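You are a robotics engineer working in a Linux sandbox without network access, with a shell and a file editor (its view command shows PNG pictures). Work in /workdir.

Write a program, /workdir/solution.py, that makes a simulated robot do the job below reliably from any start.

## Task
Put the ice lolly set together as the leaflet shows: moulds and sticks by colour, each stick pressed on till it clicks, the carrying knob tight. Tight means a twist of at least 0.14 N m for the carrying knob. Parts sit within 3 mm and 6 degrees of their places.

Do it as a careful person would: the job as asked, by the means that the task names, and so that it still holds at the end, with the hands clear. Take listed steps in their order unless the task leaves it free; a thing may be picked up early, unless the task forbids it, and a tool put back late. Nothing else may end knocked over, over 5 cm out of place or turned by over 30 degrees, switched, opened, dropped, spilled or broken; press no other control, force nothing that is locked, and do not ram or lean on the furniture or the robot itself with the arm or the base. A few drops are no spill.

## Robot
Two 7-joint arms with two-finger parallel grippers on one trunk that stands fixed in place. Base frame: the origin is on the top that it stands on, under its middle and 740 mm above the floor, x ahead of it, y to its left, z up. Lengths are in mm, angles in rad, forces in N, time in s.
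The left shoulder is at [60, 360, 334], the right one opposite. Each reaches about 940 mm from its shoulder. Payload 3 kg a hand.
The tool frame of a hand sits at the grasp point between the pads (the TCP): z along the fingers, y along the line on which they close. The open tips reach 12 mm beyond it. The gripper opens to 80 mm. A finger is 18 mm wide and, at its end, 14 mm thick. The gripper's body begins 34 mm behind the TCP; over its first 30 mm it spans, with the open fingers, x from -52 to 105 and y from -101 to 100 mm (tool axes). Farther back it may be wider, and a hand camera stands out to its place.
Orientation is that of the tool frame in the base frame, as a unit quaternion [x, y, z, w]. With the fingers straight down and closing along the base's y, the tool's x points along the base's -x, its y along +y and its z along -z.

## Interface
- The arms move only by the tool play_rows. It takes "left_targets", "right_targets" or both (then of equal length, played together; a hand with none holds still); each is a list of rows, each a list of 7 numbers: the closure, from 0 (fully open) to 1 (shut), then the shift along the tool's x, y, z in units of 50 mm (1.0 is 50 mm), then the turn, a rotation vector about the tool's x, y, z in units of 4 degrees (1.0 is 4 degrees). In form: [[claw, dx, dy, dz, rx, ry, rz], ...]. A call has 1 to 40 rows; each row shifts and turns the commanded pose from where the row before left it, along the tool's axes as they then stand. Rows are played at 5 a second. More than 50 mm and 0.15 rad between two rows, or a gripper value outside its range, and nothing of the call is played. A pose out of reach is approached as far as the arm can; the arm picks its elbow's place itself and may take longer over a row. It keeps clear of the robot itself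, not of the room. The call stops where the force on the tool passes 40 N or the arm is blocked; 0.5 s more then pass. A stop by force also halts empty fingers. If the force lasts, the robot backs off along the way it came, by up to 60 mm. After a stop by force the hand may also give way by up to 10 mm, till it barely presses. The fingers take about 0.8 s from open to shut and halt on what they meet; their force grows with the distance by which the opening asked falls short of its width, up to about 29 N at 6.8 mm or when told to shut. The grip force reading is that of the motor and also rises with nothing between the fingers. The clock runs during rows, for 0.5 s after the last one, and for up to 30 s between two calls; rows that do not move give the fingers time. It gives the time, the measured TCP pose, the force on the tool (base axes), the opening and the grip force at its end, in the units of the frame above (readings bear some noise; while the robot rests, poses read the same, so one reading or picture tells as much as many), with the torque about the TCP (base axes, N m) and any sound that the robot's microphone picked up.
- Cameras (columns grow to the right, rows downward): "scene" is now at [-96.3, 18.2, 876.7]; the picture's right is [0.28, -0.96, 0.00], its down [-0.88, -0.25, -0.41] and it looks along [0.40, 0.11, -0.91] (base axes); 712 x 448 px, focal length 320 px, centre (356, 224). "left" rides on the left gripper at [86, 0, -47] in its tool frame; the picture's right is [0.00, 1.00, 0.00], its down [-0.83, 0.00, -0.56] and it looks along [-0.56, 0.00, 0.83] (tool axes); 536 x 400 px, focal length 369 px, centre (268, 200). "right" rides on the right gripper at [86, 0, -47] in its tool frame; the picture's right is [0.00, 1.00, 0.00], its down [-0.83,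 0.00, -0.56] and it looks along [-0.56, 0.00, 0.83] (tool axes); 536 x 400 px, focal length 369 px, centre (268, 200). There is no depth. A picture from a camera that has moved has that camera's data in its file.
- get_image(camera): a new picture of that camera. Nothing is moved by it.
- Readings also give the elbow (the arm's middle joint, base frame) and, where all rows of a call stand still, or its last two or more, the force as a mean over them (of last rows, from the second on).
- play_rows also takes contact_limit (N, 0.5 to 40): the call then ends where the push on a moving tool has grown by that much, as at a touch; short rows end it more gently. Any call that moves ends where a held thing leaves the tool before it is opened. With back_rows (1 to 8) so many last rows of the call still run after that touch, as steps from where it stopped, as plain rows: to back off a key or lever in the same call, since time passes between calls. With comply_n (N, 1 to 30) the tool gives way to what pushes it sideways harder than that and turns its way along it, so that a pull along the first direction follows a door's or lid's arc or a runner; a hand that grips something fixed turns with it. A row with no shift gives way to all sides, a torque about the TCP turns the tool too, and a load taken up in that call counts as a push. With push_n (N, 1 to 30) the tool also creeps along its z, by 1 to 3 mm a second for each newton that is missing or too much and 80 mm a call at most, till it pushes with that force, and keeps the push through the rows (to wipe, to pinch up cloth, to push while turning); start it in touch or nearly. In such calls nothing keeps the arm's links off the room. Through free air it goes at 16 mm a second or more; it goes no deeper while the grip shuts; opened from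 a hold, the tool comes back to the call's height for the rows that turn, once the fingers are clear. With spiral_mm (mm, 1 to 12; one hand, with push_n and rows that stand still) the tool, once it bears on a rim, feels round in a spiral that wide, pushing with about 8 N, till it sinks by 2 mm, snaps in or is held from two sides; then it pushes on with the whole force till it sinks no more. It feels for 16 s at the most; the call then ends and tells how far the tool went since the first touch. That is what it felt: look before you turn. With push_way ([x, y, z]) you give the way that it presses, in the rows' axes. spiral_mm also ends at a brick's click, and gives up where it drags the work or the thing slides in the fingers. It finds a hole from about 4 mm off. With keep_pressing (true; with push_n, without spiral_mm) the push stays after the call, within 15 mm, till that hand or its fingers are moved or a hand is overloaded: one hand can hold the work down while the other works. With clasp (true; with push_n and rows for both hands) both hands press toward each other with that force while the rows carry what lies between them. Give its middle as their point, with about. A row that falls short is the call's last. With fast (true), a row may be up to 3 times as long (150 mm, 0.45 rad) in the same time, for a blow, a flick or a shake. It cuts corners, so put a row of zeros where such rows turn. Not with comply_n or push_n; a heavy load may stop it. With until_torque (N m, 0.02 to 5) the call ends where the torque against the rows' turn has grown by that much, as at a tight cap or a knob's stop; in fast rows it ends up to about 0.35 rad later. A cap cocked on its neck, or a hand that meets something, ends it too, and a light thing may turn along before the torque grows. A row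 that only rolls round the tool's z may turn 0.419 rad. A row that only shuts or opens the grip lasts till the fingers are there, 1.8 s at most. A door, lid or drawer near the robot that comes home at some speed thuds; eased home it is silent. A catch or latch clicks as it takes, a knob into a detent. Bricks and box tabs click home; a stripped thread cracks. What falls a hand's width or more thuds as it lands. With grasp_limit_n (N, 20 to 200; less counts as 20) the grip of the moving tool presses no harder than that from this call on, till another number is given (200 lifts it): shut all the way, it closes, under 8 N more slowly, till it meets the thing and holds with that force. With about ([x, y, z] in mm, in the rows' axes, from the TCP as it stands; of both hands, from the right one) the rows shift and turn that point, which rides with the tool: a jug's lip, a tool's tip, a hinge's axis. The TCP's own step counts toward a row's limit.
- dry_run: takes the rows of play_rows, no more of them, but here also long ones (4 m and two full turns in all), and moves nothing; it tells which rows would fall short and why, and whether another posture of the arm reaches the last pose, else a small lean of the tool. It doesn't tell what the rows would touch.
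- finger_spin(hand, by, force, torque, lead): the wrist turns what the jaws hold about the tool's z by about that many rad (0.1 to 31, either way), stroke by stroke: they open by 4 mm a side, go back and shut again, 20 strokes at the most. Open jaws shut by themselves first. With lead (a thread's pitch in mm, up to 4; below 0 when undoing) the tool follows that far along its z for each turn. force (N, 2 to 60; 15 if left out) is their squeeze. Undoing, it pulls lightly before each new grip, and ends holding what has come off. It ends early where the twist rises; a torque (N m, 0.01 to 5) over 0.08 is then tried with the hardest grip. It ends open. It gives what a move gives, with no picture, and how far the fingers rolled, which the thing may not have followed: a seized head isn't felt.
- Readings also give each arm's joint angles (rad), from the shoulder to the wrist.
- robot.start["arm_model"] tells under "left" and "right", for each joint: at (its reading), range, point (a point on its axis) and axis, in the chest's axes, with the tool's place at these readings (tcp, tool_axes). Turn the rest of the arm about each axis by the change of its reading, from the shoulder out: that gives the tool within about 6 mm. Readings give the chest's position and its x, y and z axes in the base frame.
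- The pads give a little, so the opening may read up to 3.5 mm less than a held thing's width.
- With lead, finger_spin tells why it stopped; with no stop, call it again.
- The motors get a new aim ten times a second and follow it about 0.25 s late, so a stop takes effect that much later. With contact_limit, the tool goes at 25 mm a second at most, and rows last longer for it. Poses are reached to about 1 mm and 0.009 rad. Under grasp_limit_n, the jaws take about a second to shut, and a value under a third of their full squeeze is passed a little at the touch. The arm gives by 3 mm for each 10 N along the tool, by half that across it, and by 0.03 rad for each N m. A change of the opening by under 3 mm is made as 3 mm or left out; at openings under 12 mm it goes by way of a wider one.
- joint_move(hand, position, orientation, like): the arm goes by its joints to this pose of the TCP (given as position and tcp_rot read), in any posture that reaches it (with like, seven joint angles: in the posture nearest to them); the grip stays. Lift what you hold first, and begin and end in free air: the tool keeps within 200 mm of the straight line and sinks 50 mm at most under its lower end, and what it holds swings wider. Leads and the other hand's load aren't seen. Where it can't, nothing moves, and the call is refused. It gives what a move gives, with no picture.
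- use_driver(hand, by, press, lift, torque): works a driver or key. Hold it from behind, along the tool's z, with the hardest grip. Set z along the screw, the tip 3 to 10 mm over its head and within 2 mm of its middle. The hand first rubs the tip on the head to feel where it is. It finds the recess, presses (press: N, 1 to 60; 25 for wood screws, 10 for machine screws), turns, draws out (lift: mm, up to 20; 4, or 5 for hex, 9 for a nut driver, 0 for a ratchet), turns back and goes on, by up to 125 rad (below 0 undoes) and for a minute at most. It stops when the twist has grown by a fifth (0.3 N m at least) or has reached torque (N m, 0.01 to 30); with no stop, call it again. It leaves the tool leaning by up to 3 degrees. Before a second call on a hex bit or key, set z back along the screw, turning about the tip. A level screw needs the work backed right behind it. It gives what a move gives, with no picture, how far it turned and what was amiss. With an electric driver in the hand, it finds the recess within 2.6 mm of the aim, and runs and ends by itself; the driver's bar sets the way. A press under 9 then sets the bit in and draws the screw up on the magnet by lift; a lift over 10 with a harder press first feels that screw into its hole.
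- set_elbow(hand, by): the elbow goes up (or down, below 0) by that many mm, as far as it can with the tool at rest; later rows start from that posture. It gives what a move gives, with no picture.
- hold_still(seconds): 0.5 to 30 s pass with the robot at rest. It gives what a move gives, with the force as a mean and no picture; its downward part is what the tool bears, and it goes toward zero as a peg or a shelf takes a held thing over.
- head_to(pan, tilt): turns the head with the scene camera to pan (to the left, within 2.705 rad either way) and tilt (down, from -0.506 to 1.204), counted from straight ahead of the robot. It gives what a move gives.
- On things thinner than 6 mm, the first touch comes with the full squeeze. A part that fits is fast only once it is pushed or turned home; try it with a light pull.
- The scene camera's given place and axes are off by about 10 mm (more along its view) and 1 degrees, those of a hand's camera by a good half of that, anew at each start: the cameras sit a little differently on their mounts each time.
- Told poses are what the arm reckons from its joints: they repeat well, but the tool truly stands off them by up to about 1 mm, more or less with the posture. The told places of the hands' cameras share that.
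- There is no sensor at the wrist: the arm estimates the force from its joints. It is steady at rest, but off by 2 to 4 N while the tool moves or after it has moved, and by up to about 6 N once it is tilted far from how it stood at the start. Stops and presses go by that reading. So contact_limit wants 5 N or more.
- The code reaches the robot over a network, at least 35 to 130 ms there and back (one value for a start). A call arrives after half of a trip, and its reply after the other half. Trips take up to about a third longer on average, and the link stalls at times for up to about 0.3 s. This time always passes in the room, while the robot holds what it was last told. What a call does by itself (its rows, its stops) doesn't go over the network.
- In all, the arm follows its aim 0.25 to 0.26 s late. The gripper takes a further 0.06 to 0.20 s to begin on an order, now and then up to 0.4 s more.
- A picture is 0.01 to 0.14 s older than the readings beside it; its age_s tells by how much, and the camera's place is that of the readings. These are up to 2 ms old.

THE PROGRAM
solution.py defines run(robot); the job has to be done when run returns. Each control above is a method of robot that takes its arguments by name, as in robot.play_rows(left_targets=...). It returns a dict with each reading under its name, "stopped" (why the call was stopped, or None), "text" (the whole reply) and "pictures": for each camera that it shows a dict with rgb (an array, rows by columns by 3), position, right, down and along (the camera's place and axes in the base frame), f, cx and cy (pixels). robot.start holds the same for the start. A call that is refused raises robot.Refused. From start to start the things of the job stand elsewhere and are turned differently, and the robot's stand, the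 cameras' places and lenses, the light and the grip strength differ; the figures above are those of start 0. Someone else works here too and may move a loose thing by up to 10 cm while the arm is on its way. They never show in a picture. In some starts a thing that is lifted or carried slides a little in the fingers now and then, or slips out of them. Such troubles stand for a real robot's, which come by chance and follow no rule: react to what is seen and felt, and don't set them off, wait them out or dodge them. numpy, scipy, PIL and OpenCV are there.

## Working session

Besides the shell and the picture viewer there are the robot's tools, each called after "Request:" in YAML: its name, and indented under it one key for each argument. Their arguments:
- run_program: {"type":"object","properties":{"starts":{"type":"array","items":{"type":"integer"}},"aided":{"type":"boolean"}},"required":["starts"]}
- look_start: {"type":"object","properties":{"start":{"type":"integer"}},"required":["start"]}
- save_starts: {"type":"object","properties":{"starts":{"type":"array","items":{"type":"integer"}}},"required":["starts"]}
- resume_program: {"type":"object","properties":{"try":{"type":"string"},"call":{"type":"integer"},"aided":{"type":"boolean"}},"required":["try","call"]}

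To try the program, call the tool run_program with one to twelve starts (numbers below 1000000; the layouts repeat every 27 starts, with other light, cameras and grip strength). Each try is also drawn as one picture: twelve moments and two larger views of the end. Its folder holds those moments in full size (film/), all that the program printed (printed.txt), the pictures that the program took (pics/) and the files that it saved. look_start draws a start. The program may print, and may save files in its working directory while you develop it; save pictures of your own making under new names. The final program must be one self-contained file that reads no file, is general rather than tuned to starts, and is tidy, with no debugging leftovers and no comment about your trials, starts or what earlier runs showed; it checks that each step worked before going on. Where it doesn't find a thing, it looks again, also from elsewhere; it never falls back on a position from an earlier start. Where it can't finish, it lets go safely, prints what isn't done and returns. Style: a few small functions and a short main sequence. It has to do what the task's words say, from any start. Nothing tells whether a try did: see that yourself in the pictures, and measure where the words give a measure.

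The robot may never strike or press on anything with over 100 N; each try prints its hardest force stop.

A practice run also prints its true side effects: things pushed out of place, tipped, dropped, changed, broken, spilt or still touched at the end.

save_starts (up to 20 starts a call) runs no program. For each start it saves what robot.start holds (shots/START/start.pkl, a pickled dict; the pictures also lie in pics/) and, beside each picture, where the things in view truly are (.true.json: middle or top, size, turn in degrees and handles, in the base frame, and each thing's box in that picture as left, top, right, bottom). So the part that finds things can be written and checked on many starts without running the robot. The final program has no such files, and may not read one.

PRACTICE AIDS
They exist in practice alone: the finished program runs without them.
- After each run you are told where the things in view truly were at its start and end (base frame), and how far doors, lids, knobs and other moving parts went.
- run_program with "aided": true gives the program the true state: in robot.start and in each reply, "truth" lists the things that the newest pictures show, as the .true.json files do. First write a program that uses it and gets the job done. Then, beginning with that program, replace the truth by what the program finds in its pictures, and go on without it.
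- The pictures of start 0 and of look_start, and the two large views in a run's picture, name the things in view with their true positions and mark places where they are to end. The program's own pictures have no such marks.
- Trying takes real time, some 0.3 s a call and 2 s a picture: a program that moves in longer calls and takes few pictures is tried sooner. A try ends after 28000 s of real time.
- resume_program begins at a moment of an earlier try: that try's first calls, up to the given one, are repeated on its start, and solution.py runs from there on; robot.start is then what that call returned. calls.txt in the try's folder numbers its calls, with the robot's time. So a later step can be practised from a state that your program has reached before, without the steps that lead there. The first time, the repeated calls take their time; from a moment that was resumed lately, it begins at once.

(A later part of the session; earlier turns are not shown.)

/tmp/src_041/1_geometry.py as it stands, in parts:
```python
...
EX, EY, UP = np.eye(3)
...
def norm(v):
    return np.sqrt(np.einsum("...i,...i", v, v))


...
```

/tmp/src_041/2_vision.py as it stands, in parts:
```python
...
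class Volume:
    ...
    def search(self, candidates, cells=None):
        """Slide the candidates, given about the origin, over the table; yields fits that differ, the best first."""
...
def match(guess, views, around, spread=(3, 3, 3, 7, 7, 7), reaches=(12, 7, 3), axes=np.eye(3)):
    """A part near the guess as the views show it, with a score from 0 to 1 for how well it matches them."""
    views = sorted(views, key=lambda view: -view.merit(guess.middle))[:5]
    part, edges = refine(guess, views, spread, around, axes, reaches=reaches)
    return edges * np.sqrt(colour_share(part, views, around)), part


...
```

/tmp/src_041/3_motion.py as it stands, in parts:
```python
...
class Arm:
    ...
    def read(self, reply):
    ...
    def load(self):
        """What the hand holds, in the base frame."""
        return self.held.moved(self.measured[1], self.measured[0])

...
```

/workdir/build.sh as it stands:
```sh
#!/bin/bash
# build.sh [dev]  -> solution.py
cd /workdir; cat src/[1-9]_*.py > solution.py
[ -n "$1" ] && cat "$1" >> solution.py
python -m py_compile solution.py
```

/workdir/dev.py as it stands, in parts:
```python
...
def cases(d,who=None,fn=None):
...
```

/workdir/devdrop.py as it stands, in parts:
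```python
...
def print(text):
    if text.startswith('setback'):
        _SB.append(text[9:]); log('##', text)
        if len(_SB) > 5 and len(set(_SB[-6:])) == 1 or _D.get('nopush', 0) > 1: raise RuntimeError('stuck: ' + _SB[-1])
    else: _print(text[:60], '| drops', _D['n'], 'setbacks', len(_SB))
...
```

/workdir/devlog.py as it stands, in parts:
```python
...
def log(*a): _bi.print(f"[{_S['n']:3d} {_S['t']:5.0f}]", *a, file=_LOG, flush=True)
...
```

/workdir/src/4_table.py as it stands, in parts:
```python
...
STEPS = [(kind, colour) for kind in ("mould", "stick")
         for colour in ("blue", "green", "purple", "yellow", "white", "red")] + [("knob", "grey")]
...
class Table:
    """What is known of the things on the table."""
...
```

Request:
run_program:
  starts: [81,82,83,84,85,86,87,88,89,90,91,92]
  aided: true

```text
start 81: the program ran to its end; ended at 782 s after 437 calls; force stops 0; side effects: none; picture: runs/041_start81/film.png
truly, at the start (base frame, mm): ice lolly stand middle [193.0, 59.0, 32.0], turned 103.0 degrees; red lolly mould middle [299.0, 304.0, 42.0], turned -94.0 degrees; yellow lolly mould middle [223.0, 379.0, 42.0], turned -94.0 degrees; green lolly mould middle [214.0, 239.0, 42.0], turned -94.0 degrees; blue lolly mould middle [294.0, 234.0, 42.0], turned -94.0 degrees; purple lolly mould middle [303.0, 374.0, 42.0], turned -94.0 degrees; white lolly mould middle [219.0, 309.0, 42.0], turned -94.0 degrees; red lolly stick middle [212.0, -248.0, 43.0], turned -171.0 degrees; yellow lolly stick middle [341.0, -116.0, 46.0], turned -91.0 degrees; green lolly stick middle [260.0, -184.0, 46.0], turned -91.0 degrees; blue lolly stick middle [261.0, -114.0, 46.0], turned -91.0 degrees; purple lolly stick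 middle [340.0, -186.0, 46.0], turned -91.0 degrees; white lolly stick middle [338.0, -256.0, 46.0], turned -91.0 degrees; carrying knob middle [419.0, 350.0, 22.0], turned -138.0 degrees; bread crumbs canister middle [750.0, -100.0, 285.0], turned 19.0 degrees; rice vinegar bottle middle [750.0, 250.0, 320.0], turned -11.0 degrees
truly, at the end (base frame, mm): ice lolly stand middle [191.0, 59.0, 32.0], turned 103.0 degrees; red lolly mould middle [237.0, 102.0, 50.0], turned -143.0 degrees; yellow lolly mould middle [177.0, 120.0, 50.0], turned -65.0 degrees; purple lolly mould middle [206.0, -1.0, 50.0], turned -34.0 degrees; white lolly mould middle [251.0, 41.0, 50.0], turned -34.0 degrees; red lolly stick middle [237.0, 102.0, 83.0], turned 1.0 degrees; yellow lolly stick middle [177.0, 120.0, 83.0], turned -101.0 degrees; green lolly stick middle [132.0, 77.0, 83.0], turned -91.0 degrees; blue lolly stick middle [147.0, 17.0, 83.0], turned -151.0 degrees; purple lolly stick middle [206.0, -1.0, 83.0], turned -72.0 degrees; white lolly stick middle [251.0, 41.0, 83.0], turned -92.0 degrees; carrying knob middle [191.0, 59.0, 91.0], turned 101.0 degrees
the set is put together

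start 82: the program ran to its end; ended at 801 s after 442 calls; force stops 0; side effects: none; picture: runs/041_start82/film.png
truly, at the start (base frame, mm): ice lolly stand middle [358.0, 39.0, 32.0], turned -165.0 degrees; red lolly mould middle [406.0, 310.0, 42.0], turned -89.0 degrees; yellow lolly mould middle [326.0, 380.0, 42.0], turned -89.0 degrees; green lolly mould middle [327.0, 240.0, 42.0], turned -89.0 degrees; blue lolly mould middle [407.0, 240.0, 42.0], turned -89.0 degrees; purple lolly mould middle [406.0, 380.0, 42.0], turned -89.0 degrees; white lolly mould middle [326.0, 310.0, 42.0], turned -89.0 degrees; red lolly stick middle [364.0, -259.0, 46.0], turned -94.0 degrees; yellow lolly stick middle [452.0, -124.0, 46.0], turned -94.0 degrees; green lolly stick middle [368.0, -189.0, 46.0], turned -94.0 degrees; blue lolly stick middle [373.0, -119.0, 46.0], turned -94.0 degrees; purple lolly stick middle [448.0, -194.0, 46.0], turned -94.0 degrees; white lolly stick middle [444.0, -264.0, 46.0], turned -94.0 degrees; carrying knob middle [476.0, 344.0, 31.0], turned 151.0 degrees; stick holder middle [408.0, -192.0, 22.0], turned -94.0 degrees; ice lolly set leaflet middle [615.0, 60.0, 133.0], turned -90.0 degrees
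truly, at the end (base frame, mm): ice lolly stand middle [358.0, 38.0, 32.0], turned -166.0 degrees; red lolly mould middle [316.0, 83.0, 50.0], turned -70.0 degrees; yellow lolly mould middle [298.0, 24.0, 50.0], turned -171.0 degrees; green lolly mould middle [341.0, -21.0, 50.0], turned -179.0 degrees; blue lolly mould middle [401.0, -6.0, 50.0], turned -78.0 degrees; purple lolly mould middle [419.0, 53.0, 50.0], turned -160.0 degrees; white lolly mould middle [375.0, 98.0, 50.0], turned -140.0 degrees; red lolly stick middle [316.0, 83.0, 83.0], turned -105.0 degrees; yellow lolly stick middle [298.0, 24.0, 83.0], turned -48.0 degrees; green lolly stick middle [341.0, -21.0, 83.0], turned -116.0 degrees; blue lolly stick middle [401.0, -6.0, 83.0], turned -94.0 degrees; purple lolly stick middle [419.0, 53.0, 83.0], turned -91.0 degrees; white lolly stick middle [375.0, 98.0, 83.0], turned -5.0 degrees; carrying knob middle [358.0, 38.0, 91.0], turned 45.0 degrees
setback: the blue mould slipped out of the fingers
the set is put together

start 83: the program ran to its end; ended at 816 s after 459 calls; force stops 0; side effects: none; picture: runs/041_start83/film.png
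truly, at the start (base frame, mm): ice lolly stand middle [313.0, 98.0, 32.0], turned -13.0 degrees; red lolly mould middle [390.0, 360.0, 42.0], turned -80.0 degrees; yellow lolly mould middle [299.0, 415.0, 42.0], turned -80.0 degrees; green lolly mould middle [324.0, 277.0, 42.0], turned -80.0 degrees; blue lolly mould middle [403.0, 292.0, 42.0], turned -80.0 degrees; purple lolly mould middle [377.0, 429.0, 42.0], turned -80.0 degrees; white lolly mould middle [311.0, 346.0, 42.0], turned -80.0 degrees; red lolly stick middle [316.0, -236.0, 46.0], turned 93.0 degrees; yellow lolly stick middle [444.0, -72.0, 46.0], turned -98.0 degrees; green lolly stick middle [315.0, -128.0, 46.0], turned 127.0 degrees; blue lolly stick middle [365.0, -62.0, 46.0], turned -98.0 degrees; purple lolly stick middle [435.0, -142.0, 46.0], turned -98.0 degrees; white lolly stick middle [425.0, -211.0, 46.0], turned -98.0 degrees; carrying knob middle [461.0, 405.0, 31.0], turned -41.0 degrees; bread crumbs canister middle [850.0, -50.0, 285.0], turned 19.0 degrees; ice lolly set leaflet middle [615.0, 110.0, 133.0], turned -90.0 degrees
truly, at the end (base frame, mm): ice lolly stand middle [313.0, 98.0, 32.0], turned -14.0 degrees; red lolly mould middle [331.0, 39.0, 50.0], turned -110.0 degrees; yellow lolly mould middle [373.0, 84.0, 50.0], turned 138.0 degrees; green lolly mould middle [356.0, 144.0, 50.0], turned -150.0 degrees; blue lolly mould middle [295.0, 157.0, 50.0], turned -70.0 degrees; purple lolly mould middle [253.0, 113.0, 50.0], turned 100.0 degrees; white lolly mould middle [270.0, 53.0, 50.0], turned -151.0 degrees; red lolly stick middle [331.0, 39.0, 83.0], turned 84.0 degrees; yellow lolly stick middle [373.0, 84.0, 83.0], turned -69.0 degrees; green lolly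 stick middle [356.0, 144.0, 83.0], turned 126.0 degrees; blue lolly stick middle [295.0, 157.0, 83.0], turned -50.0 degrees; purple lolly stick middle [253.0, 113.0, 83.0], turned -89.0 degrees; white lolly stick middle [270.0, 53.0, 83.0], turned -69.0 degrees; carrying knob middle [313.0, 98.0, 91.0], turned 10.0 degrees
setback: the yellow mould slipped out of the fingers
the set is put together

start 84: the program ran to its end; ended at 711 s after 367 calls; force stops 0; side effects: none; picture: runs/041_start84/film.png
truly, at the start (base frame, mm): ice lolly stand middle [252.0, 35.0, 32.0], turned -179.0 degrees; red lolly mould middle [348.0, 293.0, 42.0], turned -95.0 degrees; yellow lolly mould middle [274.0, 369.0, 42.0], turned -95.0 degrees; green lolly mould middle [263.0, 230.0, 42.0], turned -95.0 degrees; blue lolly mould middle [343.0, 223.0, 42.0], turned -95.0 degrees; purple lolly mould middle [354.0, 363.0, 42.0], turned -95.0 degrees; white lolly mould middle [269.0, 300.0, 42.0], turned -95.0 degrees; red lolly stick middle [266.0, -256.0, 46.0], turned -104.0 degrees; yellow lolly stick middle [379.0, -140.0, 46.0], turned -104.0 degrees; green lolly stick middle [284.0, -189.0, 46.0], turned -104.0 degrees; blue lolly stick middle [301.0, -121.0, 46.0], turned -104.0 degrees; purple lolly stick middle [361.0, -208.0, 46.0], turned -104.0 degrees; white lolly stick middle [344.0, -276.0, 46.0], turned -104.0 degrees; carrying knob middle [418.0, 287.0, 57.0], turned -95.0 degrees; bread crumbs canister middle [800.0, -100.0, 285.0], turned 19.0 degrees; ice lolly set leaflet middle [565.0, 60.0, 133.0], turned -90.0 degrees
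truly, at the end (base frame, mm): ice lolly stand middle [253.0, 33.0, 32.0], turned 179.0 degrees; red lolly mould middle [224.0, 87.0, 50.0], turned 95.0 degrees; yellow lolly mould middle [192.0, 34.0, 50.0], turned -85.0 degrees; green lolly mould middle [221.0, -20.0, 50.0], turned -66.0 degrees; blue lolly mould middle [283.0, -21.0, 50.0], turned -176.0 degrees; white lolly mould middle [285.0, 85.0, 50.0], turned -155.0 degrees; red lolly stick middle [224.0, 87.0, 83.0], turned -155.0 degrees; yellow lolly stick middle [192.0, 34.0, 83.0], turned -95.0 degrees; green lolly stick middle [221.0, -20.0, 83.0], turned -136.0 degrees; blue lolly stick middle [283.0, -21.0, 83.0], turned -105.0 degrees; purple lolly stick middle [315.0, 31.0, 83.0], turned -115.0 degrees; white lolly stick middle [285.0, 85.0, 83.0], turned -145.0 degrees; carrying knob middle [253.0, 33.0, 91.0], turned -65.0 degrees
the set is put together

start 85: the program ran to its end; ended at 817 s after 441 calls; force stops 0; side effects: none; picture: runs/041_start85/film.png
truly, at the start (base frame, mm): ice lolly stand middle [285.0, 33.0, 32.0], turned -93.0 degrees; red lolly mould middle [360.0, 290.0, 42.0], turned -90.0 degrees; yellow lolly mould middle [280.0, 360.0, 42.0], turned -90.0 degrees; green lolly mould middle [280.0, 220.0, 42.0], turned -90.0 degrees; blue lolly mould middle [360.0, 220.0, 42.0], turned -90.0 degrees; purple lolly mould middle [360.0, 360.0, 42.0], turned -90.0 degrees; white lolly mould middle [280.0, 290.0, 42.0], turned -90.0 degrees; red lolly stick middle [214.0, -300.0, 24.0], turned 172.0 degrees; yellow lolly stick middle [386.0, -119.0, 46.0], turned -81.0 degrees; green lolly stick middle [318.0, -201.0, 46.0], turned -81.0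 degrees; blue lolly stick middle [307.0, -132.0, 46.0], turned -81.0 degrees; purple lolly stick middle [397.0, -188.0, 46.0], turned -81.0 degrees; white lolly stick middle [408.0, -258.0, 46.0], turned -81.0 degrees; carrying knob middle [430.0, 290.0, 57.0], turned -90.0 degrees; bread crumbs canister middle [800.0, -100.0, 285.0], turned 19.0 degrees; rice vinegar bottle middle [800.0, 250.0, 320.0], turned -11.0 degrees
truly, at the end (base frame, mm): ice lolly stand middle [286.0, 30.0, 32.0], turned -94.0 degrees; red lolly mould middle [231.0, 4.0, 50.0], turned 179.0 degrees; yellow lolly mould middle [282.0, -32.0, 50.0], turned -161.0 degrees; green lolly mould middle [338.0, -4.0, 50.0], turned -81.0 degrees; blue lolly mould middle [343.0, 57.0, 50.0], turned -131.0 degrees; purple lolly mould middle [291.0, 93.0, 50.0], turned 7.0 degrees; white lolly mould middle [235.0, 65.0, 50.0], turned -52.0 degrees; red lolly stick middle [231.0, 4.0, 83.0], turned -150.0 degrees; yellow lolly stick middle [282.0, -32.0, 83.0], turned -51.0 degrees; green lolly stick middle [338.0, -4.0, 83.0], turned -92.0 degrees; blue lolly stick middle [343.0, 57.0, 83.0], turned -81.0 degrees; purple lolly stick middle [291.0, 93.0, 83.0], turned -82.0 degrees; white lolly stick middle [235.0, 65.0, 83.0], turned 28.0 degrees; carrying knob middle [286.0, 30.0, 91.0], turned -141.0 degrees
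setback: the green mould slipped out of the fingers
the set is put together

start 86: the program ran to its end; ended at 703 s after 385 calls; force stops 0; side effects: none; picture: runs/041_start86/film.png
truly, at the start (base frame, mm): ice lolly stand middle [298.0, -1.0, 32.0], turned -86.0 degrees; red lolly mould middle [298.0, 254.0, 42.0], turned -86.0 degrees; yellow lolly mould middle [213.0, 317.0, 42.0], turned -86.0 degrees; green lolly mould middle [223.0, 178.0, 42.0], turned -86.0 degrees; blue lolly mould middle [303.0, 184.0, 42.0], turned -86.0 degrees; purple lolly mould middle [293.0, 323.0, 42.0], turned -86.0 degrees; white lolly mould middle [218.0, 248.0, 42.0], turned -86.0 degrees; red lolly stick middle [279.0, -297.0, 46.0], turned -85.0 degrees; yellow lolly stick middle [347.0, -151.0, 46.0], turned -85.0 degrees; green lolly stick middle [273.0, -228.0, 46.0], turned -85.0 degrees; blue lolly stick middle [267.0, -158.0, 46.0], turned -85.0 degrees; purple lolly stick middle [353.0, -221.0, 46.0], turned -85.0 degrees; white lolly stick middle [359.0, -291.0, 46.0], turned -85.0 degrees; carrying knob middle [373.0, 309.0, 31.0], turned 131.0 degrees; bread crumbs canister middle [750.0, -150.0, 285.0], turned 19.0 degrees; rice vinegar bottle middle [750.0, 200.0, 320.0], turned -11.0 degrees
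truly, at the end (base frame, mm): ice lolly stand middle [296.0, 0.0, 32.0], turned -89.0 degrees; red lolly mould middle [243.0, -32.0, 50.0], turned -139.0 degrees; yellow lolly mould middle [298.0, -62.0, 50.0], turned -98.0 degrees; green lolly mould middle [351.0, -29.0, 50.0], turned -119.0 degrees; blue lolly mould middle [349.0, 33.0, 50.0], turned -99.0 degrees; purple lolly mould middle [295.0, 63.0, 50.0], turned -158.0 degrees; white lolly mould middle [242.0, 30.0, 50.0], turned -78.0 degrees; red lolly stick middle [243.0, -32.0, 83.0], turned -109.0 degrees; yellow lolly stick middle [298.0, -62.0, 83.0], turned -98.0 degrees; green lolly stick middle [351.0, -29.0, 83.0], turned -88.0 degrees; blue lolly stick middle [349.0, 33.0, 83.0], turned -58.0 degrees; purple lolly stick middle [295.0, 63.0, 83.0], turned -108.0 degrees; white lolly stick middle [242.0, 30.0, 83.0], turned -108.0 degrees; carrying knob middle [296.0, 0.0, 91.0], turned -111.0 degrees
the set is put together

start 87: the program ran to its end; ended at 730 s after 405 calls; force stops 0; side effects: none; picture: runs/041_start87/film.png
truly, at the start (base frame, mm): ice lolly stand middle [307.0, 62.0, 32.0], turned 170.0 degrees; red lolly mould middle [349.0, 309.0, 42.0], turned -87.0 degrees; yellow lolly mould middle [265.0, 375.0, 42.0], turned -87.0 degrees; green lolly mould middle [272.0, 236.0, 42.0], turned -87.0 degrees; blue lolly mould middle [352.0, 240.0, 42.0], turned -87.0 degrees; purple lolly mould middle [345.0, 379.0, 42.0], turned -87.0 degrees; white lolly mould middle [269.0, 306.0, 42.0], turned -87.0 degrees; red lolly stick middle [300.0, -240.0, 46.0], turned -90.0 degrees; yellow lolly stick middle [380.0, -100.0, 46.0], turned -90.0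 degrees; green lolly stick middle [300.0, -170.0, 46.0], turned -90.0 degrees; blue lolly stick middle [257.0, -100.0, 45.0], turned 111.0 degrees; purple lolly stick middle [380.0, -170.0, 46.0], turned -90.0 degrees; white lolly stick middle [469.0, -327.0, 24.0], turned -68.0 degrees; carrying knob middle [406.0, 270.0, 34.0], turned 169.0 degrees; bread crumbs canister middle [800.0, -100.0, 285.0], turned 19.0 degrees; rice vinegar bottle middle [800.0, 250.0, 320.0], turned -11.0 degrees
truly, at the end (base frame, mm): ice lolly stand middle [307.0, 63.0, 32.0], turned 170.0 degrees; red lolly mould middle [286.0, 121.0, 50.0], turned -56.0 degrees; yellow lolly mould middle [246.0, 74.0, 50.0], turned -18.0 degrees; green lolly mould middle [267.0, 16.0, 50.0], turned -48.0 degrees; blue lolly mould middle [329.0, 5.0, 50.0], turned -157.0 degrees; purple lolly mould middle [367.0, 52.0, 50.0], turned -7.0 degrees; white lolly mould middle [347.0, 111.0, 50.0], turned -137.0 degrees; red lolly stick middle [286.0, 121.0, 83.0], turned -171.0 degrees; yellow lolly stick middle [246.0, 74.0, 83.0], turned -30.0 degrees; green lolly stick middle [267.0, 16.0, 83.0], turned -50.0 degrees; blue lolly stick middle [329.0, 5.0, 83.0], turned 131.0 degrees; purple lolly stick middle [367.0, 52.0, 83.0], turned -100.0 degrees; white lolly stick middle [347.0, 111.0, 83.0], turned -124.0 degrees; carrying knob middle [307.0, 63.0, 91.0], turned 61.0 degrees
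the set is put together

start 88: the program ran to its end; ended at 696 s after 381 calls; force stops 0; side effects: none; picture: runs/041_start88/film.png
truly, at the start (base frame, mm): ice lolly stand middle [286.0, 43.0, 32.0], turned 94.0 degrees; red lolly mould middle [360.0, 290.0, 42.0], turned -90.0 degrees; yellow lolly mould middle [280.0, 360.0, 42.0], turned -90.0 degrees; green lolly mould middle [280.0, 220.0, 42.0], turned -90.0 degrees; blue lolly mould middle [360.0, 220.0, 42.0], turned -90.0 degrees; purple lolly mould middle [360.0, 360.0, 42.0], turned -90.0 degrees; white lolly mould middle [280.0, 290.0, 42.0], turned -90.0 degrees; red lolly stick middle [293.0, -260.0, 46.0], turned -93.0 degrees; yellow lolly stick middle [381.0, -124.0, 46.0], turned -93.0 degrees; green lolly stick middle [297.0, -190.0, 46.0], turned -93.0 degrees; blue lolly stick middle [301.0, -120.0, 46.0], turned -93.0 degrees; purple lolly stick middle [420.0, -193.0, 45.0], turned -147.0 degrees; white lolly stick middle [412.0, -274.0, 46.0], turned 132.0 degrees; carrying knob middle [475.0, 372.0, 22.0], turned -131.0 degrees; rice vinegar bottle middle [800.0, 250.0, 320.0], turned -11.0 degrees; bread crumbs canister middle [800.0, -100.0, 285.0], turned 19.0 degrees
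truly, at the end (base frame, mm): ice lolly stand middle [287.0, 42.0, 32.0], turned 93.0 degrees; red lolly mould middle [338.0, 76.0, 50.0], turned -141.0 degrees; yellow lolly mould middle [283.0, 104.0, 50.0], turned -131.0 degrees; green lolly mould middle [232.0, 70.0, 50.0], turned -110.0 degrees; blue lolly mould middle [235.0, 8.0, 50.0], turned -114.0 degrees; purple lolly mould middle [290.0, -20.0, 50.0], turned 178.0 degrees; white lolly mould middle [342.0, 14.0, 50.0], turned -91.0 degrees; red lolly stick middle [338.0, 76.0, 83.0], turned -24.0 degrees; yellow lolly stick middle [283.0, 104.0, 83.0], turned -54.0 degrees; green lolly stick middle [232.0, 70.0, 83.0], turned 147.0 degrees; blue lolly stick middle [235.0, 8.0, 83.0], turned -114.0 degrees; purple lolly stick middle [290.0, -20.0, 83.0], turned -119.0 degrees; white lolly stick middle [342.0, 14.0, 83.0], turned -156.0 degrees; carrying knob middle [287.0, 42.0, 91.0], turned -43.0 degrees
the set is put together

start 89: the program ran to its end; ended at 720 s after 375 calls; force stops 0; side effects: none; picture: runs/041_start89/film.png
truly, at the start (base frame, mm): ice lolly stand middle [393.0, 109.0, 32.0], turned -179.0 degrees; red lolly mould middle [401.0, 363.0, 42.0], turned -93.0 degrees; yellow lolly mould middle [325.0, 437.0, 42.0], turned -93.0 degrees; green lolly mould middle [318.0, 298.0, 42.0], turned -93.0 degrees; blue lolly mould middle [397.0, 293.0, 42.0], turned -93.0 degrees; purple lolly mould middle [405.0, 433.0, 42.0], turned -93.0 degrees; white lolly mould middle [321.0, 368.0, 42.0], turned -93.0 degrees; red lolly stick middle [366.0, -210.0, 46.0], turned -95.0 degrees; yellow lolly stick middle [457.0, -77.0, 46.0], turned -95.0 degrees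; green lolly stick middle [372.0, -140.0, 46.0], turned -95.0 degrees; blue lolly stick middle [303.0, -49.0, 38.0], turned 167.0 degrees; purple lolly stick middle [451.0, -147.0, 46.0], turned -95.0 degrees; white lolly stick middle [445.0, -217.0, 46.0], turned -95.0 degrees; carrying knob middle [471.0, 359.0, 57.0], turned -93.0 degrees; bread crumbs canister middle [850.0, -50.0, 285.0], turned 19.0 degrees; ice lolly set leaflet middle [615.0, 110.0, 133.0], turned -90.0 degrees
truly, at the end (base frame, mm): ice lolly stand middle [395.0, 107.0, 32.0], turned -178.0 degrees; red lolly mould middle [362.0, 159.0, 50.0], turned -32.0 degrees; yellow lolly mould middle [333.0, 105.0, 50.0], turned 148.0 degrees; green lolly mould middle [366.0, 51.0, 50.0], turned -122.0 degrees; blue lolly mould middle [428.0, 54.0, 50.0], turned -171.0 degrees; purple lolly mould middle [457.0, 109.0, 50.0], turned 179.0 degrees; white lolly mould middle [424.0, 162.0, 50.0], turned -121.0 degrees; red lolly stick middle [362.0, 159.0, 83.0], turned -113.0 degrees; yellow lolly stick middle [333.0, 105.0, 83.0], turned -74.0 degrees; green lolly stick middle [366.0, 51.0, 83.0], turned -94.0 degrees; blue lolly stick middle [428.0, 54.0, 83.0], turned -161.0 degrees; purple lolly stick middle [457.0, 109.0, 83.0], turned -63.0 degrees; white lolly stick middle [424.0, 162.0, 83.0], turned -103.0 degrees; carrying knob middle [395.0, 107.0, 91.0], turned -122.0 degrees
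the set is put together

start 90: the program ran to its end; ended at 757 s after 390 calls; force stops 0; side effects: none; picture: runs/041_start90/film.png
truly, at the start (base frame, mm): ice lolly stand middle [196.0, 32.0, 32.0], turned 92.0 degrees; red lolly mould middle [286.0, 289.0, 42.0], turned -85.0 degrees; yellow lolly mould middle [200.0, 352.0, 42.0], turned -85.0 degrees; green lolly mould middle [213.0, 212.0, 42.0], turned -85.0 degrees; blue lolly mould middle [292.0, 220.0, 42.0], turned -85.0 degrees; purple lolly mould middle [279.0, 359.0, 42.0], turned -85.0 degrees; white lolly mould middle [206.0, 282.0, 42.0], turned -85.0 degrees; red lolly stick middle [263.0, -289.0, 46.0], turned -90.0 degrees; yellow lolly stick middle [343.0, -149.0, 46.0], turned -90.0 degrees; green lolly stick middle [263.0, -219.0, 46.0], turned -90.0 degrees; blue lolly stick middle [235.0, -110.0, 46.0], turned -113.0 degrees; purple lolly stick middle [343.0, -219.0, 46.0], turned -90.0 degrees; white lolly stick middle [337.0, -334.0, 44.0], turned -28.0 degrees; carrying knob middle [343.0, 351.0, 31.0], turned 162.0 degrees; rice vinegar bottle middle [750.0, 200.0, 320.0], turned -11.0 degrees; bread crumbs canister middle [750.0, -150.0, 285.0], turned 19.0 degrees
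truly, at the end (base frame, mm): ice lolly stand middle [197.0, 30.0, 32.0], turned 92.0 degrees; red lolly mould middle [250.0, 63.0, 50.0], turned -145.0 degrees; yellow lolly mould middle [195.0, 92.0, 50.0], turned -46.0 degrees; green lolly mould middle [143.0, 59.0, 50.0], turned 4.0 degrees; blue lolly mould middle [145.0, -3.0, 50.0], turned -44.0 degrees; purple lolly mould middle [199.0, -32.0, 50.0], turned -27.0 degrees; white lolly mould middle [252.0, 0.0, 50.0], turned -45.0 degrees; red lolly stick middle [250.0, 63.0, 83.0], turned -111.0 degrees; yellow lolly stick middle [195.0, 92.0, 83.0], turned -91.0 degrees; green lolly stick middle [143.0, 59.0, 83.0], turned 129.0 degrees; blue lolly stick middle [145.0, -3.0, 83.0], turned -94.0 degrees; purple lolly stick middle [199.0, -32.0, 83.0], turned -81.0 degrees; white lolly stick middle [252.0, 0.0, 83.0], turned -80.0 degrees; carrying knob middle [197.0, 30.0, 91.0], turned -22.0 degrees
the set is put together

start 91: the program ran to its end; ended at 671 s after 355 calls; force stops 0; side effects: none; picture: runs/041_start91/film.png
truly, at the start (base frame, mm): ice lolly stand middle [357.0, 14.0, 32.0], turned 77.0 degrees; red lolly mould middle [380.0, 282.0, 42.0], turned -81.0 degrees; yellow lolly mould middle [290.0, 339.0, 42.0], turned -81.0 degrees; green lolly mould middle [312.0, 200.0, 42.0], turned -81.0 degrees; blue lolly mould middle [391.0, 213.0, 42.0], turned -81.0 degrees; purple lolly mould middle [369.0, 351.0, 42.0], turned -81.0 degrees; white lolly mould middle [301.0, 270.0, 42.0], turned -81.0 degrees; red lolly stick middle [377.0, -298.0, 46.0], turned -84.0 degrees; yellow lolly stick middle [442.0, -151.0, 46.0], turned -84.0 degrees; green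 lolly stick middle [370.0, -229.0, 46.0], turned -84.0 degrees; blue lolly stick middle [363.0, -159.0, 46.0], turned -84.0 degrees; purple lolly stick middle [449.0, -221.0, 46.0], turned -84.0 degrees; white lolly stick middle [456.0, -290.0, 46.0], turned -84.0 degrees; carrying knob middle [449.0, 293.0, 57.0], turned -81.0 degrees; rice vinegar bottle middle [850.0, 200.0, 320.0], turned -11.0 degrees; stick holder middle [409.0, -225.0, 22.0], turned -84.0 degrees
truly, at the end (base frame, mm): ice lolly stand middle [357.0, 11.0, 32.0], turned 75.0 degrees; red lolly mould middle [417.0, 26.0, 50.0], turned -132.0 degrees; yellow lolly mould middle [373.0, 70.0, 50.0], turned -46.0 degrees; green lolly mould middle [313.0, 54.0, 50.0], turned -102.0 degrees; blue lolly mould middle [297.0, -5.0, 50.0], turned -142.0 degrees; purple lolly mould middle [341.0, -50.0, 50.0], turned -72.0 degrees; white lolly mould middle [401.0, -33.0, 50.0], turned -62.0 degrees; red lolly stick middle [417.0, 26.0, 83.0], turned -105.0 degrees; yellow lolly stick middle [373.0, 70.0, 83.0], turned -85.0 degrees; green lolly stick middle [313.0, 54.0, 83.0], turned -84.0 degrees; blue lolly stick middle [297.0, -5.0, 83.0], turned -115.0 degrees; purple lolly stick middle [341.0, -50.0, 83.0], turned -115.0 degrees; white lolly stick middle [401.0, -33.0, 83.0], turned -86.0 degrees; carrying knob middle [357.0, 11.0, 91.0], turned -131.0 degrees
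the set is put together

start 92: the program ran to its end; ended at 939 s after 509 calls; force stops 0; side effects: none; picture: runs/041_start92/film.png
truly, at the start (base frame, mm): ice lolly stand middle [281.0, 127.0, 32.0], turned 90.0 degrees; red lolly mould middle [410.0, 340.0, 42.0], turned -90.0 degrees; yellow lolly mould middle [330.0, 410.0, 42.0], turned -90.0 degrees; green lolly mould middle [330.0, 270.0, 42.0], turned -90.0 degrees; blue lolly mould middle [410.0, 270.0, 42.0], turned -90.0 degrees; purple lolly mould middle [410.0, 410.0, 42.0], turned -90.0 degrees; white lolly mould middle [330.0, 340.0, 42.0], turned -90.0 degrees; red lolly stick middle [455.0, -271.0, 23.0], turned 5.0 degrees; yellow lolly stick middle [475.0, -32.0, 44.0], turned -53.0 degrees; green lolly stick middle [350.0, -120.0, 46.0], turned -90.0 degrees; blue lolly stick middle [288.0, -11.0, 24.0], turned -175.0 degrees; purple lolly stick middle [430.0, -120.0, 46.0], turned -90.0 degrees; white lolly stick middle [430.0, -190.0, 46.0], turned -90.0 degrees; carrying knob middle [511.0, 370.0, 24.0], turned 58.0 degrees; bread crumbs canister middle [850.0, -50.0, 285.0], turned 19.0 degrees; mould holder middle [405.0, 340.0, 15.0], turned -90.0 degrees
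truly, at the end (base frame, mm): ice lolly stand middle [281.0, 129.0, 32.0], turned 88.0 degrees; yellow lolly mould middle [283.0, 191.0, 50.0], turned 79.0 degrees; green lolly mould middle [228.0, 162.0, 50.0], turned -71.0 degrees; blue lolly mould middle [227.0, 100.0, 50.0], turned -54.0 degrees; purple lolly mould middle [279.0, 68.0, 50.0], turned 154.0 degrees; white lolly mould middle [334.0, 97.0, 50.0], turned -40.0 degrees; red lolly stick middle [336.0, 159.0, 83.0], turned 174.0 degrees; yellow lolly stick middle [283.0, 191.0, 83.0], turned 13.0 degrees; green lolly stick middle [228.0, 162.0, 83.0], turned -30.0 degrees; blue lolly stick middle [227.0, 100.0, 83.0], turned -57.0 degrees; purple lolly stick middle [279.0, 68.0, 83.0], turned -90.0 degrees; white lolly stick middle [334.0, 97.0, 83.0], turned -80.0 degrees; carrying knob middle [281.0, 129.0, 91.0], turned 141.0 degrees
setback: the yellow mould slipped out of the fingers
the set is put together
```

```bash
cd /workdir; for d in runs/041_start*; do echo "$d snaps $(grep -c -E 'snap|click' $d/log.txt) last_turn $(grep 'last_turn ->' $d/log.txt | awk '{print $NF}' | tr '\n' ' ') spirals $(grep -c spiral_mm $d/log.txt) thuds $(grep -c thud $d/log.txt) other: $(grep -o -E '(crack|creak|scrape)[a-z]*' $d/log.txt | sort | uniq -c) $(grep -c DETOUR $d/log.txt) $(grep -c REFUSED $d/log.txt) $(tail -1 $d/log.txt)"; done; ls runs/041_start81; grep -h -E "finger_spin|last_turn" -A1 runs/041_start86/log.txt | cut -c1-260
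```

```text
runs/041_start81 snaps 6 last_turn 0.37  spirals 0 thuds 0 other:  0 0 [437   782] end, cpu 66
runs/041_start82 snaps 6 last_turn 0.34  spirals 1 thuds 0 other:  0 0 [442   801] end, cpu 39
runs/041_start83 snaps 6 last_turn 0.53  spirals 1 thuds 1 other:  1 0 [459   816] end, cpu 47
runs/041_start84 snaps 6 last_turn 0.43  spirals 1 thuds 0 other:  0 0 [367   711] end, cpu 33
runs/041_start85 snaps 6 last_turn 0.77  spirals 1 thuds 0 other:  0 0 [441   817] end, cpu 53
runs/041_start86 snaps 6 last_turn 0.32  spirals 1 thuds 0 other:  0 0 [385   702] end, cpu 42
runs/041_start87 snaps 6 last_turn 0.44  spirals 0 thuds 0 other:  0 0 [405   730] end, cpu 42
runs/041_start88 snaps 6 last_turn 0.53  spirals 0 thuds 0 other:  0 0 [381   696] end, cpu 31
runs/041_start89 snaps 6 last_turn 0.71  spirals 0 thuds 0 other:  0 0 [375   720] end, cpu 38
runs/041_start90 snaps 6 last_turn 0.61  spirals 2 thuds 0 other:  0 0 [390   757] end, cpu 47
runs/041_start91 snaps 6 last_turn 0.76  spirals 1 thuds 0 other:  0 0 [355   671] end, cpu 34
runs/041_start92 snaps 6 last_turn 0.53  spirals 1 thuds 0 other:  0 0 [509   939] end, cpu 96
calls.txt
cases.pkl
film
film.png
log.txt
pics
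printed.txt
solution.py
[337   528]     finger_spin left {'by': 14, 'force': 15, 'torque': 0.12, 'lead': 1.25} [298.3  -1.1 130.1] gap 55.4 F [-0.5  1.2 -0.6]  
[337   528]        {'t': 528.3, 'fingers rolled': 13.998, 'strokes': 6}
[338   586]     finger_spin left {'by': 14, 'force': 15, 'torque': 0.12, 'lead': 1.25} [298.   -1.4 128.3] gap 55.4 F [1.5 0.5 0.8]  
[338   586]        {'t': 586.1, 'fingers rolled': 13.998, 'strokes': 6}
[339   639]     finger_spin left {'by': 14, 'force': 15, 'torque': 0.12, 'lead': 1.25} [296.4   0.5 127.7] gap 55.4 F [-1.2  0.2 -1.9] the twist at the wrist rose to the torque asked for 
[339   639]        {'t': 639.0, 'fingers rolled': 9.25, 'strokes': 6}
[364   667] last_turn -> 0.32 
[367   670] see_stand -> [296.5  -0.4   1.9] 271.6 | err [ 0.5 -0.4] 0.6 edges 0.56 
```

```bash
cd /workdir; for d in runs/03[2678]_start* runs/04[01]_start*; do v=$(grep 'last_turn ->' $d/log.txt | awk '{print $NF}' | tr '\n' ' '); [ -n "$v" ] && python - "$d" "$v" <<'E'
import sys,re
L=open(sys.argv[1]+'/log.txt').read().splitlines()
i=[k for k,l in enumerate(L) if 'last_turn ->' in l]
n=lambda l:int(re.match(r'\[\s*(\d+)',l).group(1))
steps=[(n(L[k])-n(L[k-1])-7)/2 for k in i]
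yaw=[float(re.search(r'\] (\d+\.\d) \|',l).group(1)) if re.search(r'\] (\d+\.\d) \|',l) else None for l in L if 'see_stand ->' in l]
print(sys.argv[1][5:],sys.argv[2],'steps',steps,'stand turned %.1f'%(((yaw[-1] or 0)-(yaw[0] or 0)+180)%360-180))
E
done
```

```text
032_start0 0.48  steps [11.0] stand turned -0.1
032_start2 0.38  steps [10.0] stand turned -0.2
032_start21 0.42  steps [9.0] stand turned -1.1
032_start5 0.42  steps [11.0] stand turned -2.3
032_start6 0.49  steps [9.0] stand turned -0.5
032_start7 0.45  steps [10.0] stand turned -0.4
036_start10 0.36  steps [16.0] stand turned -6.4
036_start12 0.48  steps [9.0] stand turned -1.3
036_start13 0.41  steps [9.0] stand turned -1.4
036_start14 0.58  steps [10.0] stand turned -1.9
036_start16 0.24 0.36  steps [16.0, 3.0] stand turned -2.3
036_start17 0.44  steps [11.0] stand turned -0.1
036_start19 0.44  steps [9.0] stand turned 3.5
036_start20 0.18 0.30  steps [3.0, 6.0] stand turned -0.5
036_start22 0.38  steps [13.0] stand turned -1.0
036_start8 0.20 0.23 0.40  steps [2.0, 5.0, 16.0] stand turned -3.7
037_start55 0.35  steps [9.0] stand turned -1.9
037_start57 0.54  steps [10.0] stand turned 0.0
037_start58 0.52  steps [10.0] stand turned -0.2
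037_start63 0.44  steps [9.0] stand turned 0.3
037_start69 0.39  steps [10.0] stand turned -3.9
037_start72 0.34  steps [11.0] stand turned -14.4
037_start75 0.50  steps [10.0] stand turned -0.1
037_start77 0.44  steps [10.0] stand turned -1.7
037_start78 0.37  steps [11.0] stand turned 0.2
037_start79 0.31  steps [10.0] stand turned -0.6
037_start80 0.37  steps [16.0] stand turned 0.2
040_start38 0.31  steps [16.0] stand turned -1.5
041_start81 0.37  steps [11.0] stand turned -0.1
041_start82 0.34  steps [10.0] stand turned -1.1
041_start83 0.53  steps [11.0] stand turned -0.6
041_start84 0.43  steps [11.0] stand turned -1.8
041_start85 0.77  steps [10.0] stand turned -1.0
041_start86 0.32  steps [9.0] stand turned -2.6
041_start87 0.44  steps [10.0] stand turned -0.3
041_start88 0.53  steps [9.0] stand turned -0.6
041_start89 0.71  steps [10.0] stand turned 0.7
041_start90 0.61  steps [10.0] stand turned -0.7
041_start91 0.76  steps [11.0] stand turned -1.8
041_start92 0.53  steps [10.0] stand turned -1.3
```

```bash
cd /workdir; grep -n -B3 -A16 "red stick is not" runs/032_start0/log.txt | cut -c1-170 | grep -v find_block; echo; grep -n -B3 -A16 "knob is not" runs/032_start5/log.txt | cut -c1-170 | grep -v find_block; python - <<'E'
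import pickle,glob,numpy as np
for d in sorted(glob.glob('/workdir/runs/03[267]_start*')+glob.glob('/workdir/runs/041_start*')):
    try: C=pickle.load(open(d+'/cases.pkl','rb'))
    except Exception: continue
    first={};touched=set();rep=[]
    for c in C:
        if c['who']=='see_again':
            k=c['a'][0][1];nm='carrying knob' if k['kind']=='knob' else f"{k['colour']} lolly {k['kind']}"
        else: nm=None
        for n,t in c['truth'].items():
            p=np.array(t['centre'])
            if n not in first: first[n]=p
            elif n not in touched and np.linalg.norm(p-first[n])>12: rep.append((c['n'],n,first[n].tolist(),p.tolist()));touched.add(n)
        if nm and c['r'][0]>.3: touched.add(nm)
    if rep: print(d[-13:],rep)
E
```

```text
175-[356   581] see_stand -> [192.2  58.8   1.2] 104.4 | err [-0.8  0.8] 0.4 edges 0.59 
176-[356   581] check_seat -> True score 0.57 white stick mid [251.5  42.   85.7] tilt 0.4 | err [-1.5  0.   2.7] true tilt 0 
177-[356   581] advance ======== ('stick', 'red')
178:[364   592] !! see_again the red stick is not where it was
182-[391   626] take_stock -> missing [] stand [192.5  59.5   0. ] 104.4 | err [-0.5  1.5] 0.4 
183-      carrying knob [418.  349.8  23. ] 97
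184-      red stick [ 143.6 -243.8   23.1] 120 (7s)
185-[391   626] advance ======== ('stick', 'red')
186-[401   649] see_again -> red stick mid [ 144.2 -243.6   24.1] tilt 119.2 | err [-0.8  0.4  0.1] true tilt 119 score 0.64 
187-[401   649] choose_grasp -> left h10 pitch -135.0 d7 open 24 cost 11.7 z [-2.8  2.  -9.4] (7s)
188-[406   663] see_again -> red stick mid [ 145.1 -244.2   24.1] tilt 119.6 | err [ 0.1 -0.2  0.1] true tilt 119 score 0.65 
189-[409   667] close_on -> gap 5.0 at [ 171.2 -246.8   44.6] q [ 1.1  0.8  0.2  1.7  0.1  1.  -1.8] 
190-[410   669] hand_over left
191-[421   685] close_on -> gap 14.9 at [399.7  -4.1 389.9] q [ 0.7 -0.4  0.   2.5  1.   0.7 -0.9] 
192-[427   694] hand_over -> score 0.53 red stick mid [400.   15.7 371.8] tilt 46.3 | err [ 0.  -1.3  1.8] true tilt 46 
193-[430   697] see_held -> held [-2.2  0.6 64.5] [  0.4  -0.2 -57.3] scores 0.46 0.46 red stick mid [237.4 104.4 187.3] tilt 0.2 | err [0.4 1.4 2.3] true tilt 1 
194-[430   697] see_stand -> [192.7  59.7   2.3] 104.2 | err [-0.3  1.7] 0.2 edges 0.57 

154-[270   405] see_stand -> [297.3  -2.9   1.4] 274.1 | err [-0.7 -1.9] 0.1 edges 0.54 
155-[270   405] check_seat -> True score 0.59 red stick mid [246.3 -37.7  85.7] tilt 0.9 | err [-0.7 -0.7  2.7] true tilt 0 
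156-[270   405] advance ======== ('knob', 'grey')
157:[281   421] !! see_again the carrying knob is not where it was
161-[310   459] take_stock -> missing [] stand [298.2  -2.3   0. ] 274.1 | err [ 0.2 -1.3] 0.1 
162-      carrying knob [397.7 337.7  23.9] 99 (6s)
163-[310   459] advance ======== ('knob', 'grey')
164-[320   478] see_again -> carrying knob mid [397.5 337.9  23.7] tilt 98.0 | err [-0.5 -1.1  0.7] true tilt 99 score 0.60 
165-[320   478] choose_grasp -> right h32 pitch -97.5 d7 open 35 cost 9.6 z [ -0.1   0.  -10. ] (4s)
166-[330   499] see_again -> carrying knob mid [397.5 338.6  23.7] tilt 97.9 | err [-0.5 -0.4  0.7] true tilt 99 score 0.48 
167-[333   504] close_on -> gap 15.8 at [388.6 341.8  31.8] q [ 1.1  1.2  0.1  1.  -0.1  1.   1.5] 
168-[334   506] hand_over right
169-[347   525] close_on -> gap 36.4 at [329.1  -0.2 389.8] q [ 0.7 -0.6  0.1  2.7  1.   0.7 -0.9] 
170-[352   532] hand_over -> score 0.44 carrying knob mid [329.9 -24.9 366.3] tilt 45.9 | err [-0.1 -0.9  0.3] true tilt 46 
171-[355   535] see_held -> held [-0.9  0.8 74.9] [ -0.6  -0.5 -57.3] scores 0.58 0.59 carrying knob mid [297.4  -3.  190.5] tilt 0.9 | err [-1.6 -1.  -0.5] true tilt 1 
172-[355   535] see_stand -> [297.7  -2.6   1.6] 274.1 | err [-0.3 -1.6] 0.1 edges 0.58 
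173-[357   539] see_held -> held [-0.2  0.8 75. ] [ -0.6  -0.4 -57.3] scores 0.56 0.56 carrying knob mid [298.7  -2.5 119.8] tilt 0.5 | err [-1.3 -1.5 -0.2] true tilt 0 
ns/032_start0 [(280, 'red lolly stick', [212.0, -248.0, 43.0], [145.0, -244.0, 24.0])]
ns/032_start5 [(77, 'carrying knob', [373.0, 309.0, 31.0], [398.0, 339.0, 23.0])]
s/041_start81 [(207, 'red lolly stick', [212.0, -248.0, 43.0], [136.0, -245.0, 24.0])]
s/041_start86 [(61, 'carrying knob', [373.0, 309.0, 31.0], [397.0, 335.0, 23.0])]
```

```bash
cd /workdir; python - <<'E'
import pickle,glob,numpy as np
for d,n in (('041_start81','red lolly stick'),('032_start0','red lolly stick'),('041_start86','carrying knob'),('032_start5','carrying knob')):
    C=pickle.load(open(f'/workdir/runs/{d}/cases.pkl','rb'));last=None;out=[];ln=0
    for c in C:
        t=c['truth'].get(n)
        if t:
            v=(*t['centre'],t['tilt'])
            if v!=last: out.append(f"({ln}) {c['n']}:{tuple(int(x) for x in v)}");last=v
            ln=c['n']
    print(d,' '.join(out[:9]))
E
sed -n '/^\[18[0-9]/,/^\[21[0-9]/p' runs/041_start81/log.txt | cut -c1-170 | head -24
```

```text
041_start81 (0) 25:(212, -248, 43, 14) (181) 188:(211, -248, 43, 15) (199) 207:(136, -245, 24, 119) (299) 311:(400, 24, 380, 70) (311) 321:(236, 103, 190, 1) (321) 323:(239, 102, 142, 4) (323) 330:(238, 102, 83, 0) (375) 381:(237, 102, 83, 0)
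032_start0 (0) 25:(212, -248, 43, 14) (254) 261:(211, -248, 43, 15) (272) 280:(145, -244, 24, 119) (406) 418:(400, 17, 370, 46) (418) 430:(237, 103, 185, 1) (430) 432:(237, 102, 139, 1) (432) 439:(237, 102, 83, 0) (490) 528:(238, 101, 83, 0)
041_start86 (0) 25:(373, 309, 31, 81) (54) 61:(397, 335, 23, 99) (295) 308:(328, 24, 365, 45) (308) 319:(298, -3, 191, 1) (319) 321:(297, -2, 120, 0) (321) 327:(298, -2, 99, 0) (333) 367:(296, 0, 91, 0)
032_start5 (0) 25:(373, 309, 31, 81) (71) 77:(398, 339, 23, 99) (330) 344:(330, -24, 366, 46) (344) 355:(299, -2, 191, 1) (355) 357:(300, -1, 120, 0) (357) 363:(298, -1, 99, 0) (366) 404:(299, 0, 91, 0)
[181   261] see_again -> blue stick mid [ 260.4 -112.8   47.7] tilt 0.0 | err [-0.6  1.2  1.7] true tilt 0 score 0.60 
[184   265] close_on -> gap 15.1 at [ 260.6 -112.7   74.5] q [ 1.   0.4  0.1  2.3 -0.1  0.4 -0.1] 
[188   269] see_held -> held [-2.6 -1.  64.3] [  1.3  -0.  -57.3] scores 0.49 0.49 blue stick mid [145.7  17.5 187.9] tilt 1.1 | err [-1.3  0.5  1.9] true tilt 1 
[188   269] see_stand -> [191.9  59.8   0.5] 103.2 | err [-1.1  0.8] 0.2 edges 0.65 
[190   272] see_held -> held [-2.2 -1.5 64.5] [  1.1   0.2 -57.3] scores 0.48 0.49 blue stick mid [146.9  17.4 139.8] tilt 0.2 | err [-1.1  0.4  1.8] true tilt 1 
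[190   272] see_stand -> [191.8  60.1   0.8] 103.3 | err [-1.2  1.1] 0.3 edges 0.61 
[193   278]     play_rows left {'push_n': 8} [148.   16.3 111.3] gap 15.1 F [-0.5  0.5  7.4]  snap
[193   278] press -> True foot z 46.8 
[196   280] see_stand -> [192.   59.8   0.7] 103.2 | err [-1.   0.8] 0.2 edges 0.65 
[196   280] check_seat -> True score 0.54 blue stick mid [147.   17.2  84. ] tilt 0.6 | err [-1.   0.2  1. ] true tilt 0 
[196   280] advance ======== ('stick', 'green')
[196   280] choose_grasp -> left h64 pitch 0 d0 open 33 cost 5.4 z [ -0.1   0.4 -10. ] (2s)
[199   286] see_again -> green stick mid [ 258.7 -183.5   47. ] tilt 0.0 | err [-1.3  0.5  1. ] true tilt 0 score 0.56 
[202   290] close_on -> gap 15.1 at [ 259.1 -183.7   73.8] q [ 1.   0.5  0.2  2.1 -0.2  0.5 -0.7] 
[207   296] see_held -> held [-0.6 -1.  64.4] [  1.    0.2 -57.3] scores 0.48 0.49 green stick mid [131.5  78.3 188.1] tilt 0.8 | err [-1.5  0.3  1.1] true tilt 1 
[207   296] see_stand -> [192.1  60.2   1. ] 103.5 | err [-0.9  1.2] 0.5 edges 0.59 
[209   299] see_held -> held [-0.1 -1.  64.2] [  0.4   0.3 -57.3] scores 0.48 0.49 green stick mid [132.   78.1 140.5] tilt 0.2 | err [-1.   0.1  1.5] true tilt 1 
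[209   299] see_stand -> [192.1  60.3   1.3] 103.6 | err [-0.9  1.3] 0.6 edges 0.58 
[212   305]     play_rows left {'push_n': 8} [132.7  76.8 110.6] gap 15.1 F [0.4 1.9 9.7]  snap
```

```bash
cd /workdir; grep -n -E "^ ?4(1[6-9]|2[0-4])" runs/037_start65/calls.txt | cut -c1-160; cat > fitted_part.py <<'E'

# ---- resume with all lollies fitted
_fs = find_stand
def find_stand(volume, fitted): return _fs(volume, fitted or tuple(STEPS[:12]))
_ti = Table.__init__
def _ti2(self): _ti(self); self.done_up = set(STEPS[:12]); self.pin_offset = EX * 75
Table.__init__ = _ti2
E
cat devlog.py fitted_part.py > devfit.py; ./build.sh devfit.py
```

```text
416:416 631.7 s get_image
417:417 633.1 s play_rows
418:418 635.1 s play_rows
419:419 636.0 s play_rows
420:420 637.5 s play_rows
421:421 638.7 s play_rows
422:422 640.2 s play_rows
423:423 641.5 s play_rows
424:424 642.9 s joint_move
```

Request:
resume_program:
  try: "runs/037_start65"
  call: 421
  aided: true

```text
start 65: the program ran to its end; ended at 1039 s after 161 calls; force stops 0; side effects: none; picture: runs/042_start65/film.png
truly, at the start (base frame, mm): ice lolly stand middle [281.0, 127.0, 32.0], turned 90.0 degrees; red lolly mould middle [410.0, 340.0, 42.0], turned -90.0 degrees; yellow lolly mould middle [330.0, 410.0, 42.0], turned -90.0 degrees; green lolly mould middle [330.0, 270.0, 42.0], turned -90.0 degrees; blue lolly mould middle [410.0, 270.0, 42.0], turned -90.0 degrees; purple lolly mould middle [410.0, 410.0, 42.0], turned -90.0 degrees; white lolly mould middle [330.0, 340.0, 42.0], turned -90.0 degrees; red lolly stick middle [455.0, -271.0, 23.0], turned 5.0 degrees; yellow lolly stick middle [475.0, -32.0, 44.0], turned -53.0 degrees; green lolly stick middle [350.0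, -120.0, 46.0], turned -90.0 degrees; blue lolly stick middle [288.0, -11.0, 24.0], turned -175.0 degrees; purple lolly stick middle [430.0, -120.0, 46.0], turned -90.0 degrees; white lolly stick middle [430.0, -190.0, 46.0], turned -90.0 degrees; carrying knob middle [511.0, 370.0, 24.0], turned 58.0 degrees; stick holder middle [390.0, -120.0, 22.0], turned -90.0 degrees; ice lolly set leaflet middle [615.0, 110.0, 133.0], turned -90.0 degrees
truly, at the end (base frame, mm): ice lolly stand middle [279.0, 119.0, 32.0], turned 86.0 degrees; red lolly mould middle [335.0, 146.0, 50.0], turned -159.0 degrees; yellow lolly mould middle [283.0, 181.0, 50.0], turned -33.0 degrees; green lolly mould middle [228.0, 154.0, 50.0], turned -73.0 degrees; blue lolly mould middle [224.0, 92.0, 50.0], turned -56.0 degrees; purple lolly mould middle [276.0, 58.0, 50.0], turned -174.0 degrees; white lolly mould middle [331.0, 85.0, 50.0], turned -63.0 degrees; red lolly stick middle [335.0, 146.0, 83.0], turned 131.0 degrees; yellow lolly stick middle [283.0, 181.0, 83.0], turned 14.0 degrees; green lolly stick middle [228.0, 154.0, 83.0], turned -21.0 degrees; blue lolly stick middle [224.0, 92.0, 83.0], turned -159.0 degrees; purple lolly stick middle [276.0, 58.0, 83.0], turned -81.0 degrees; white lolly stick middle [331.0, 85.0, 83.0], turned -52.0 degrees; carrying knob middle [279.0, 119.0, 91.0], turned -49.0 degrees
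the set is put together
```

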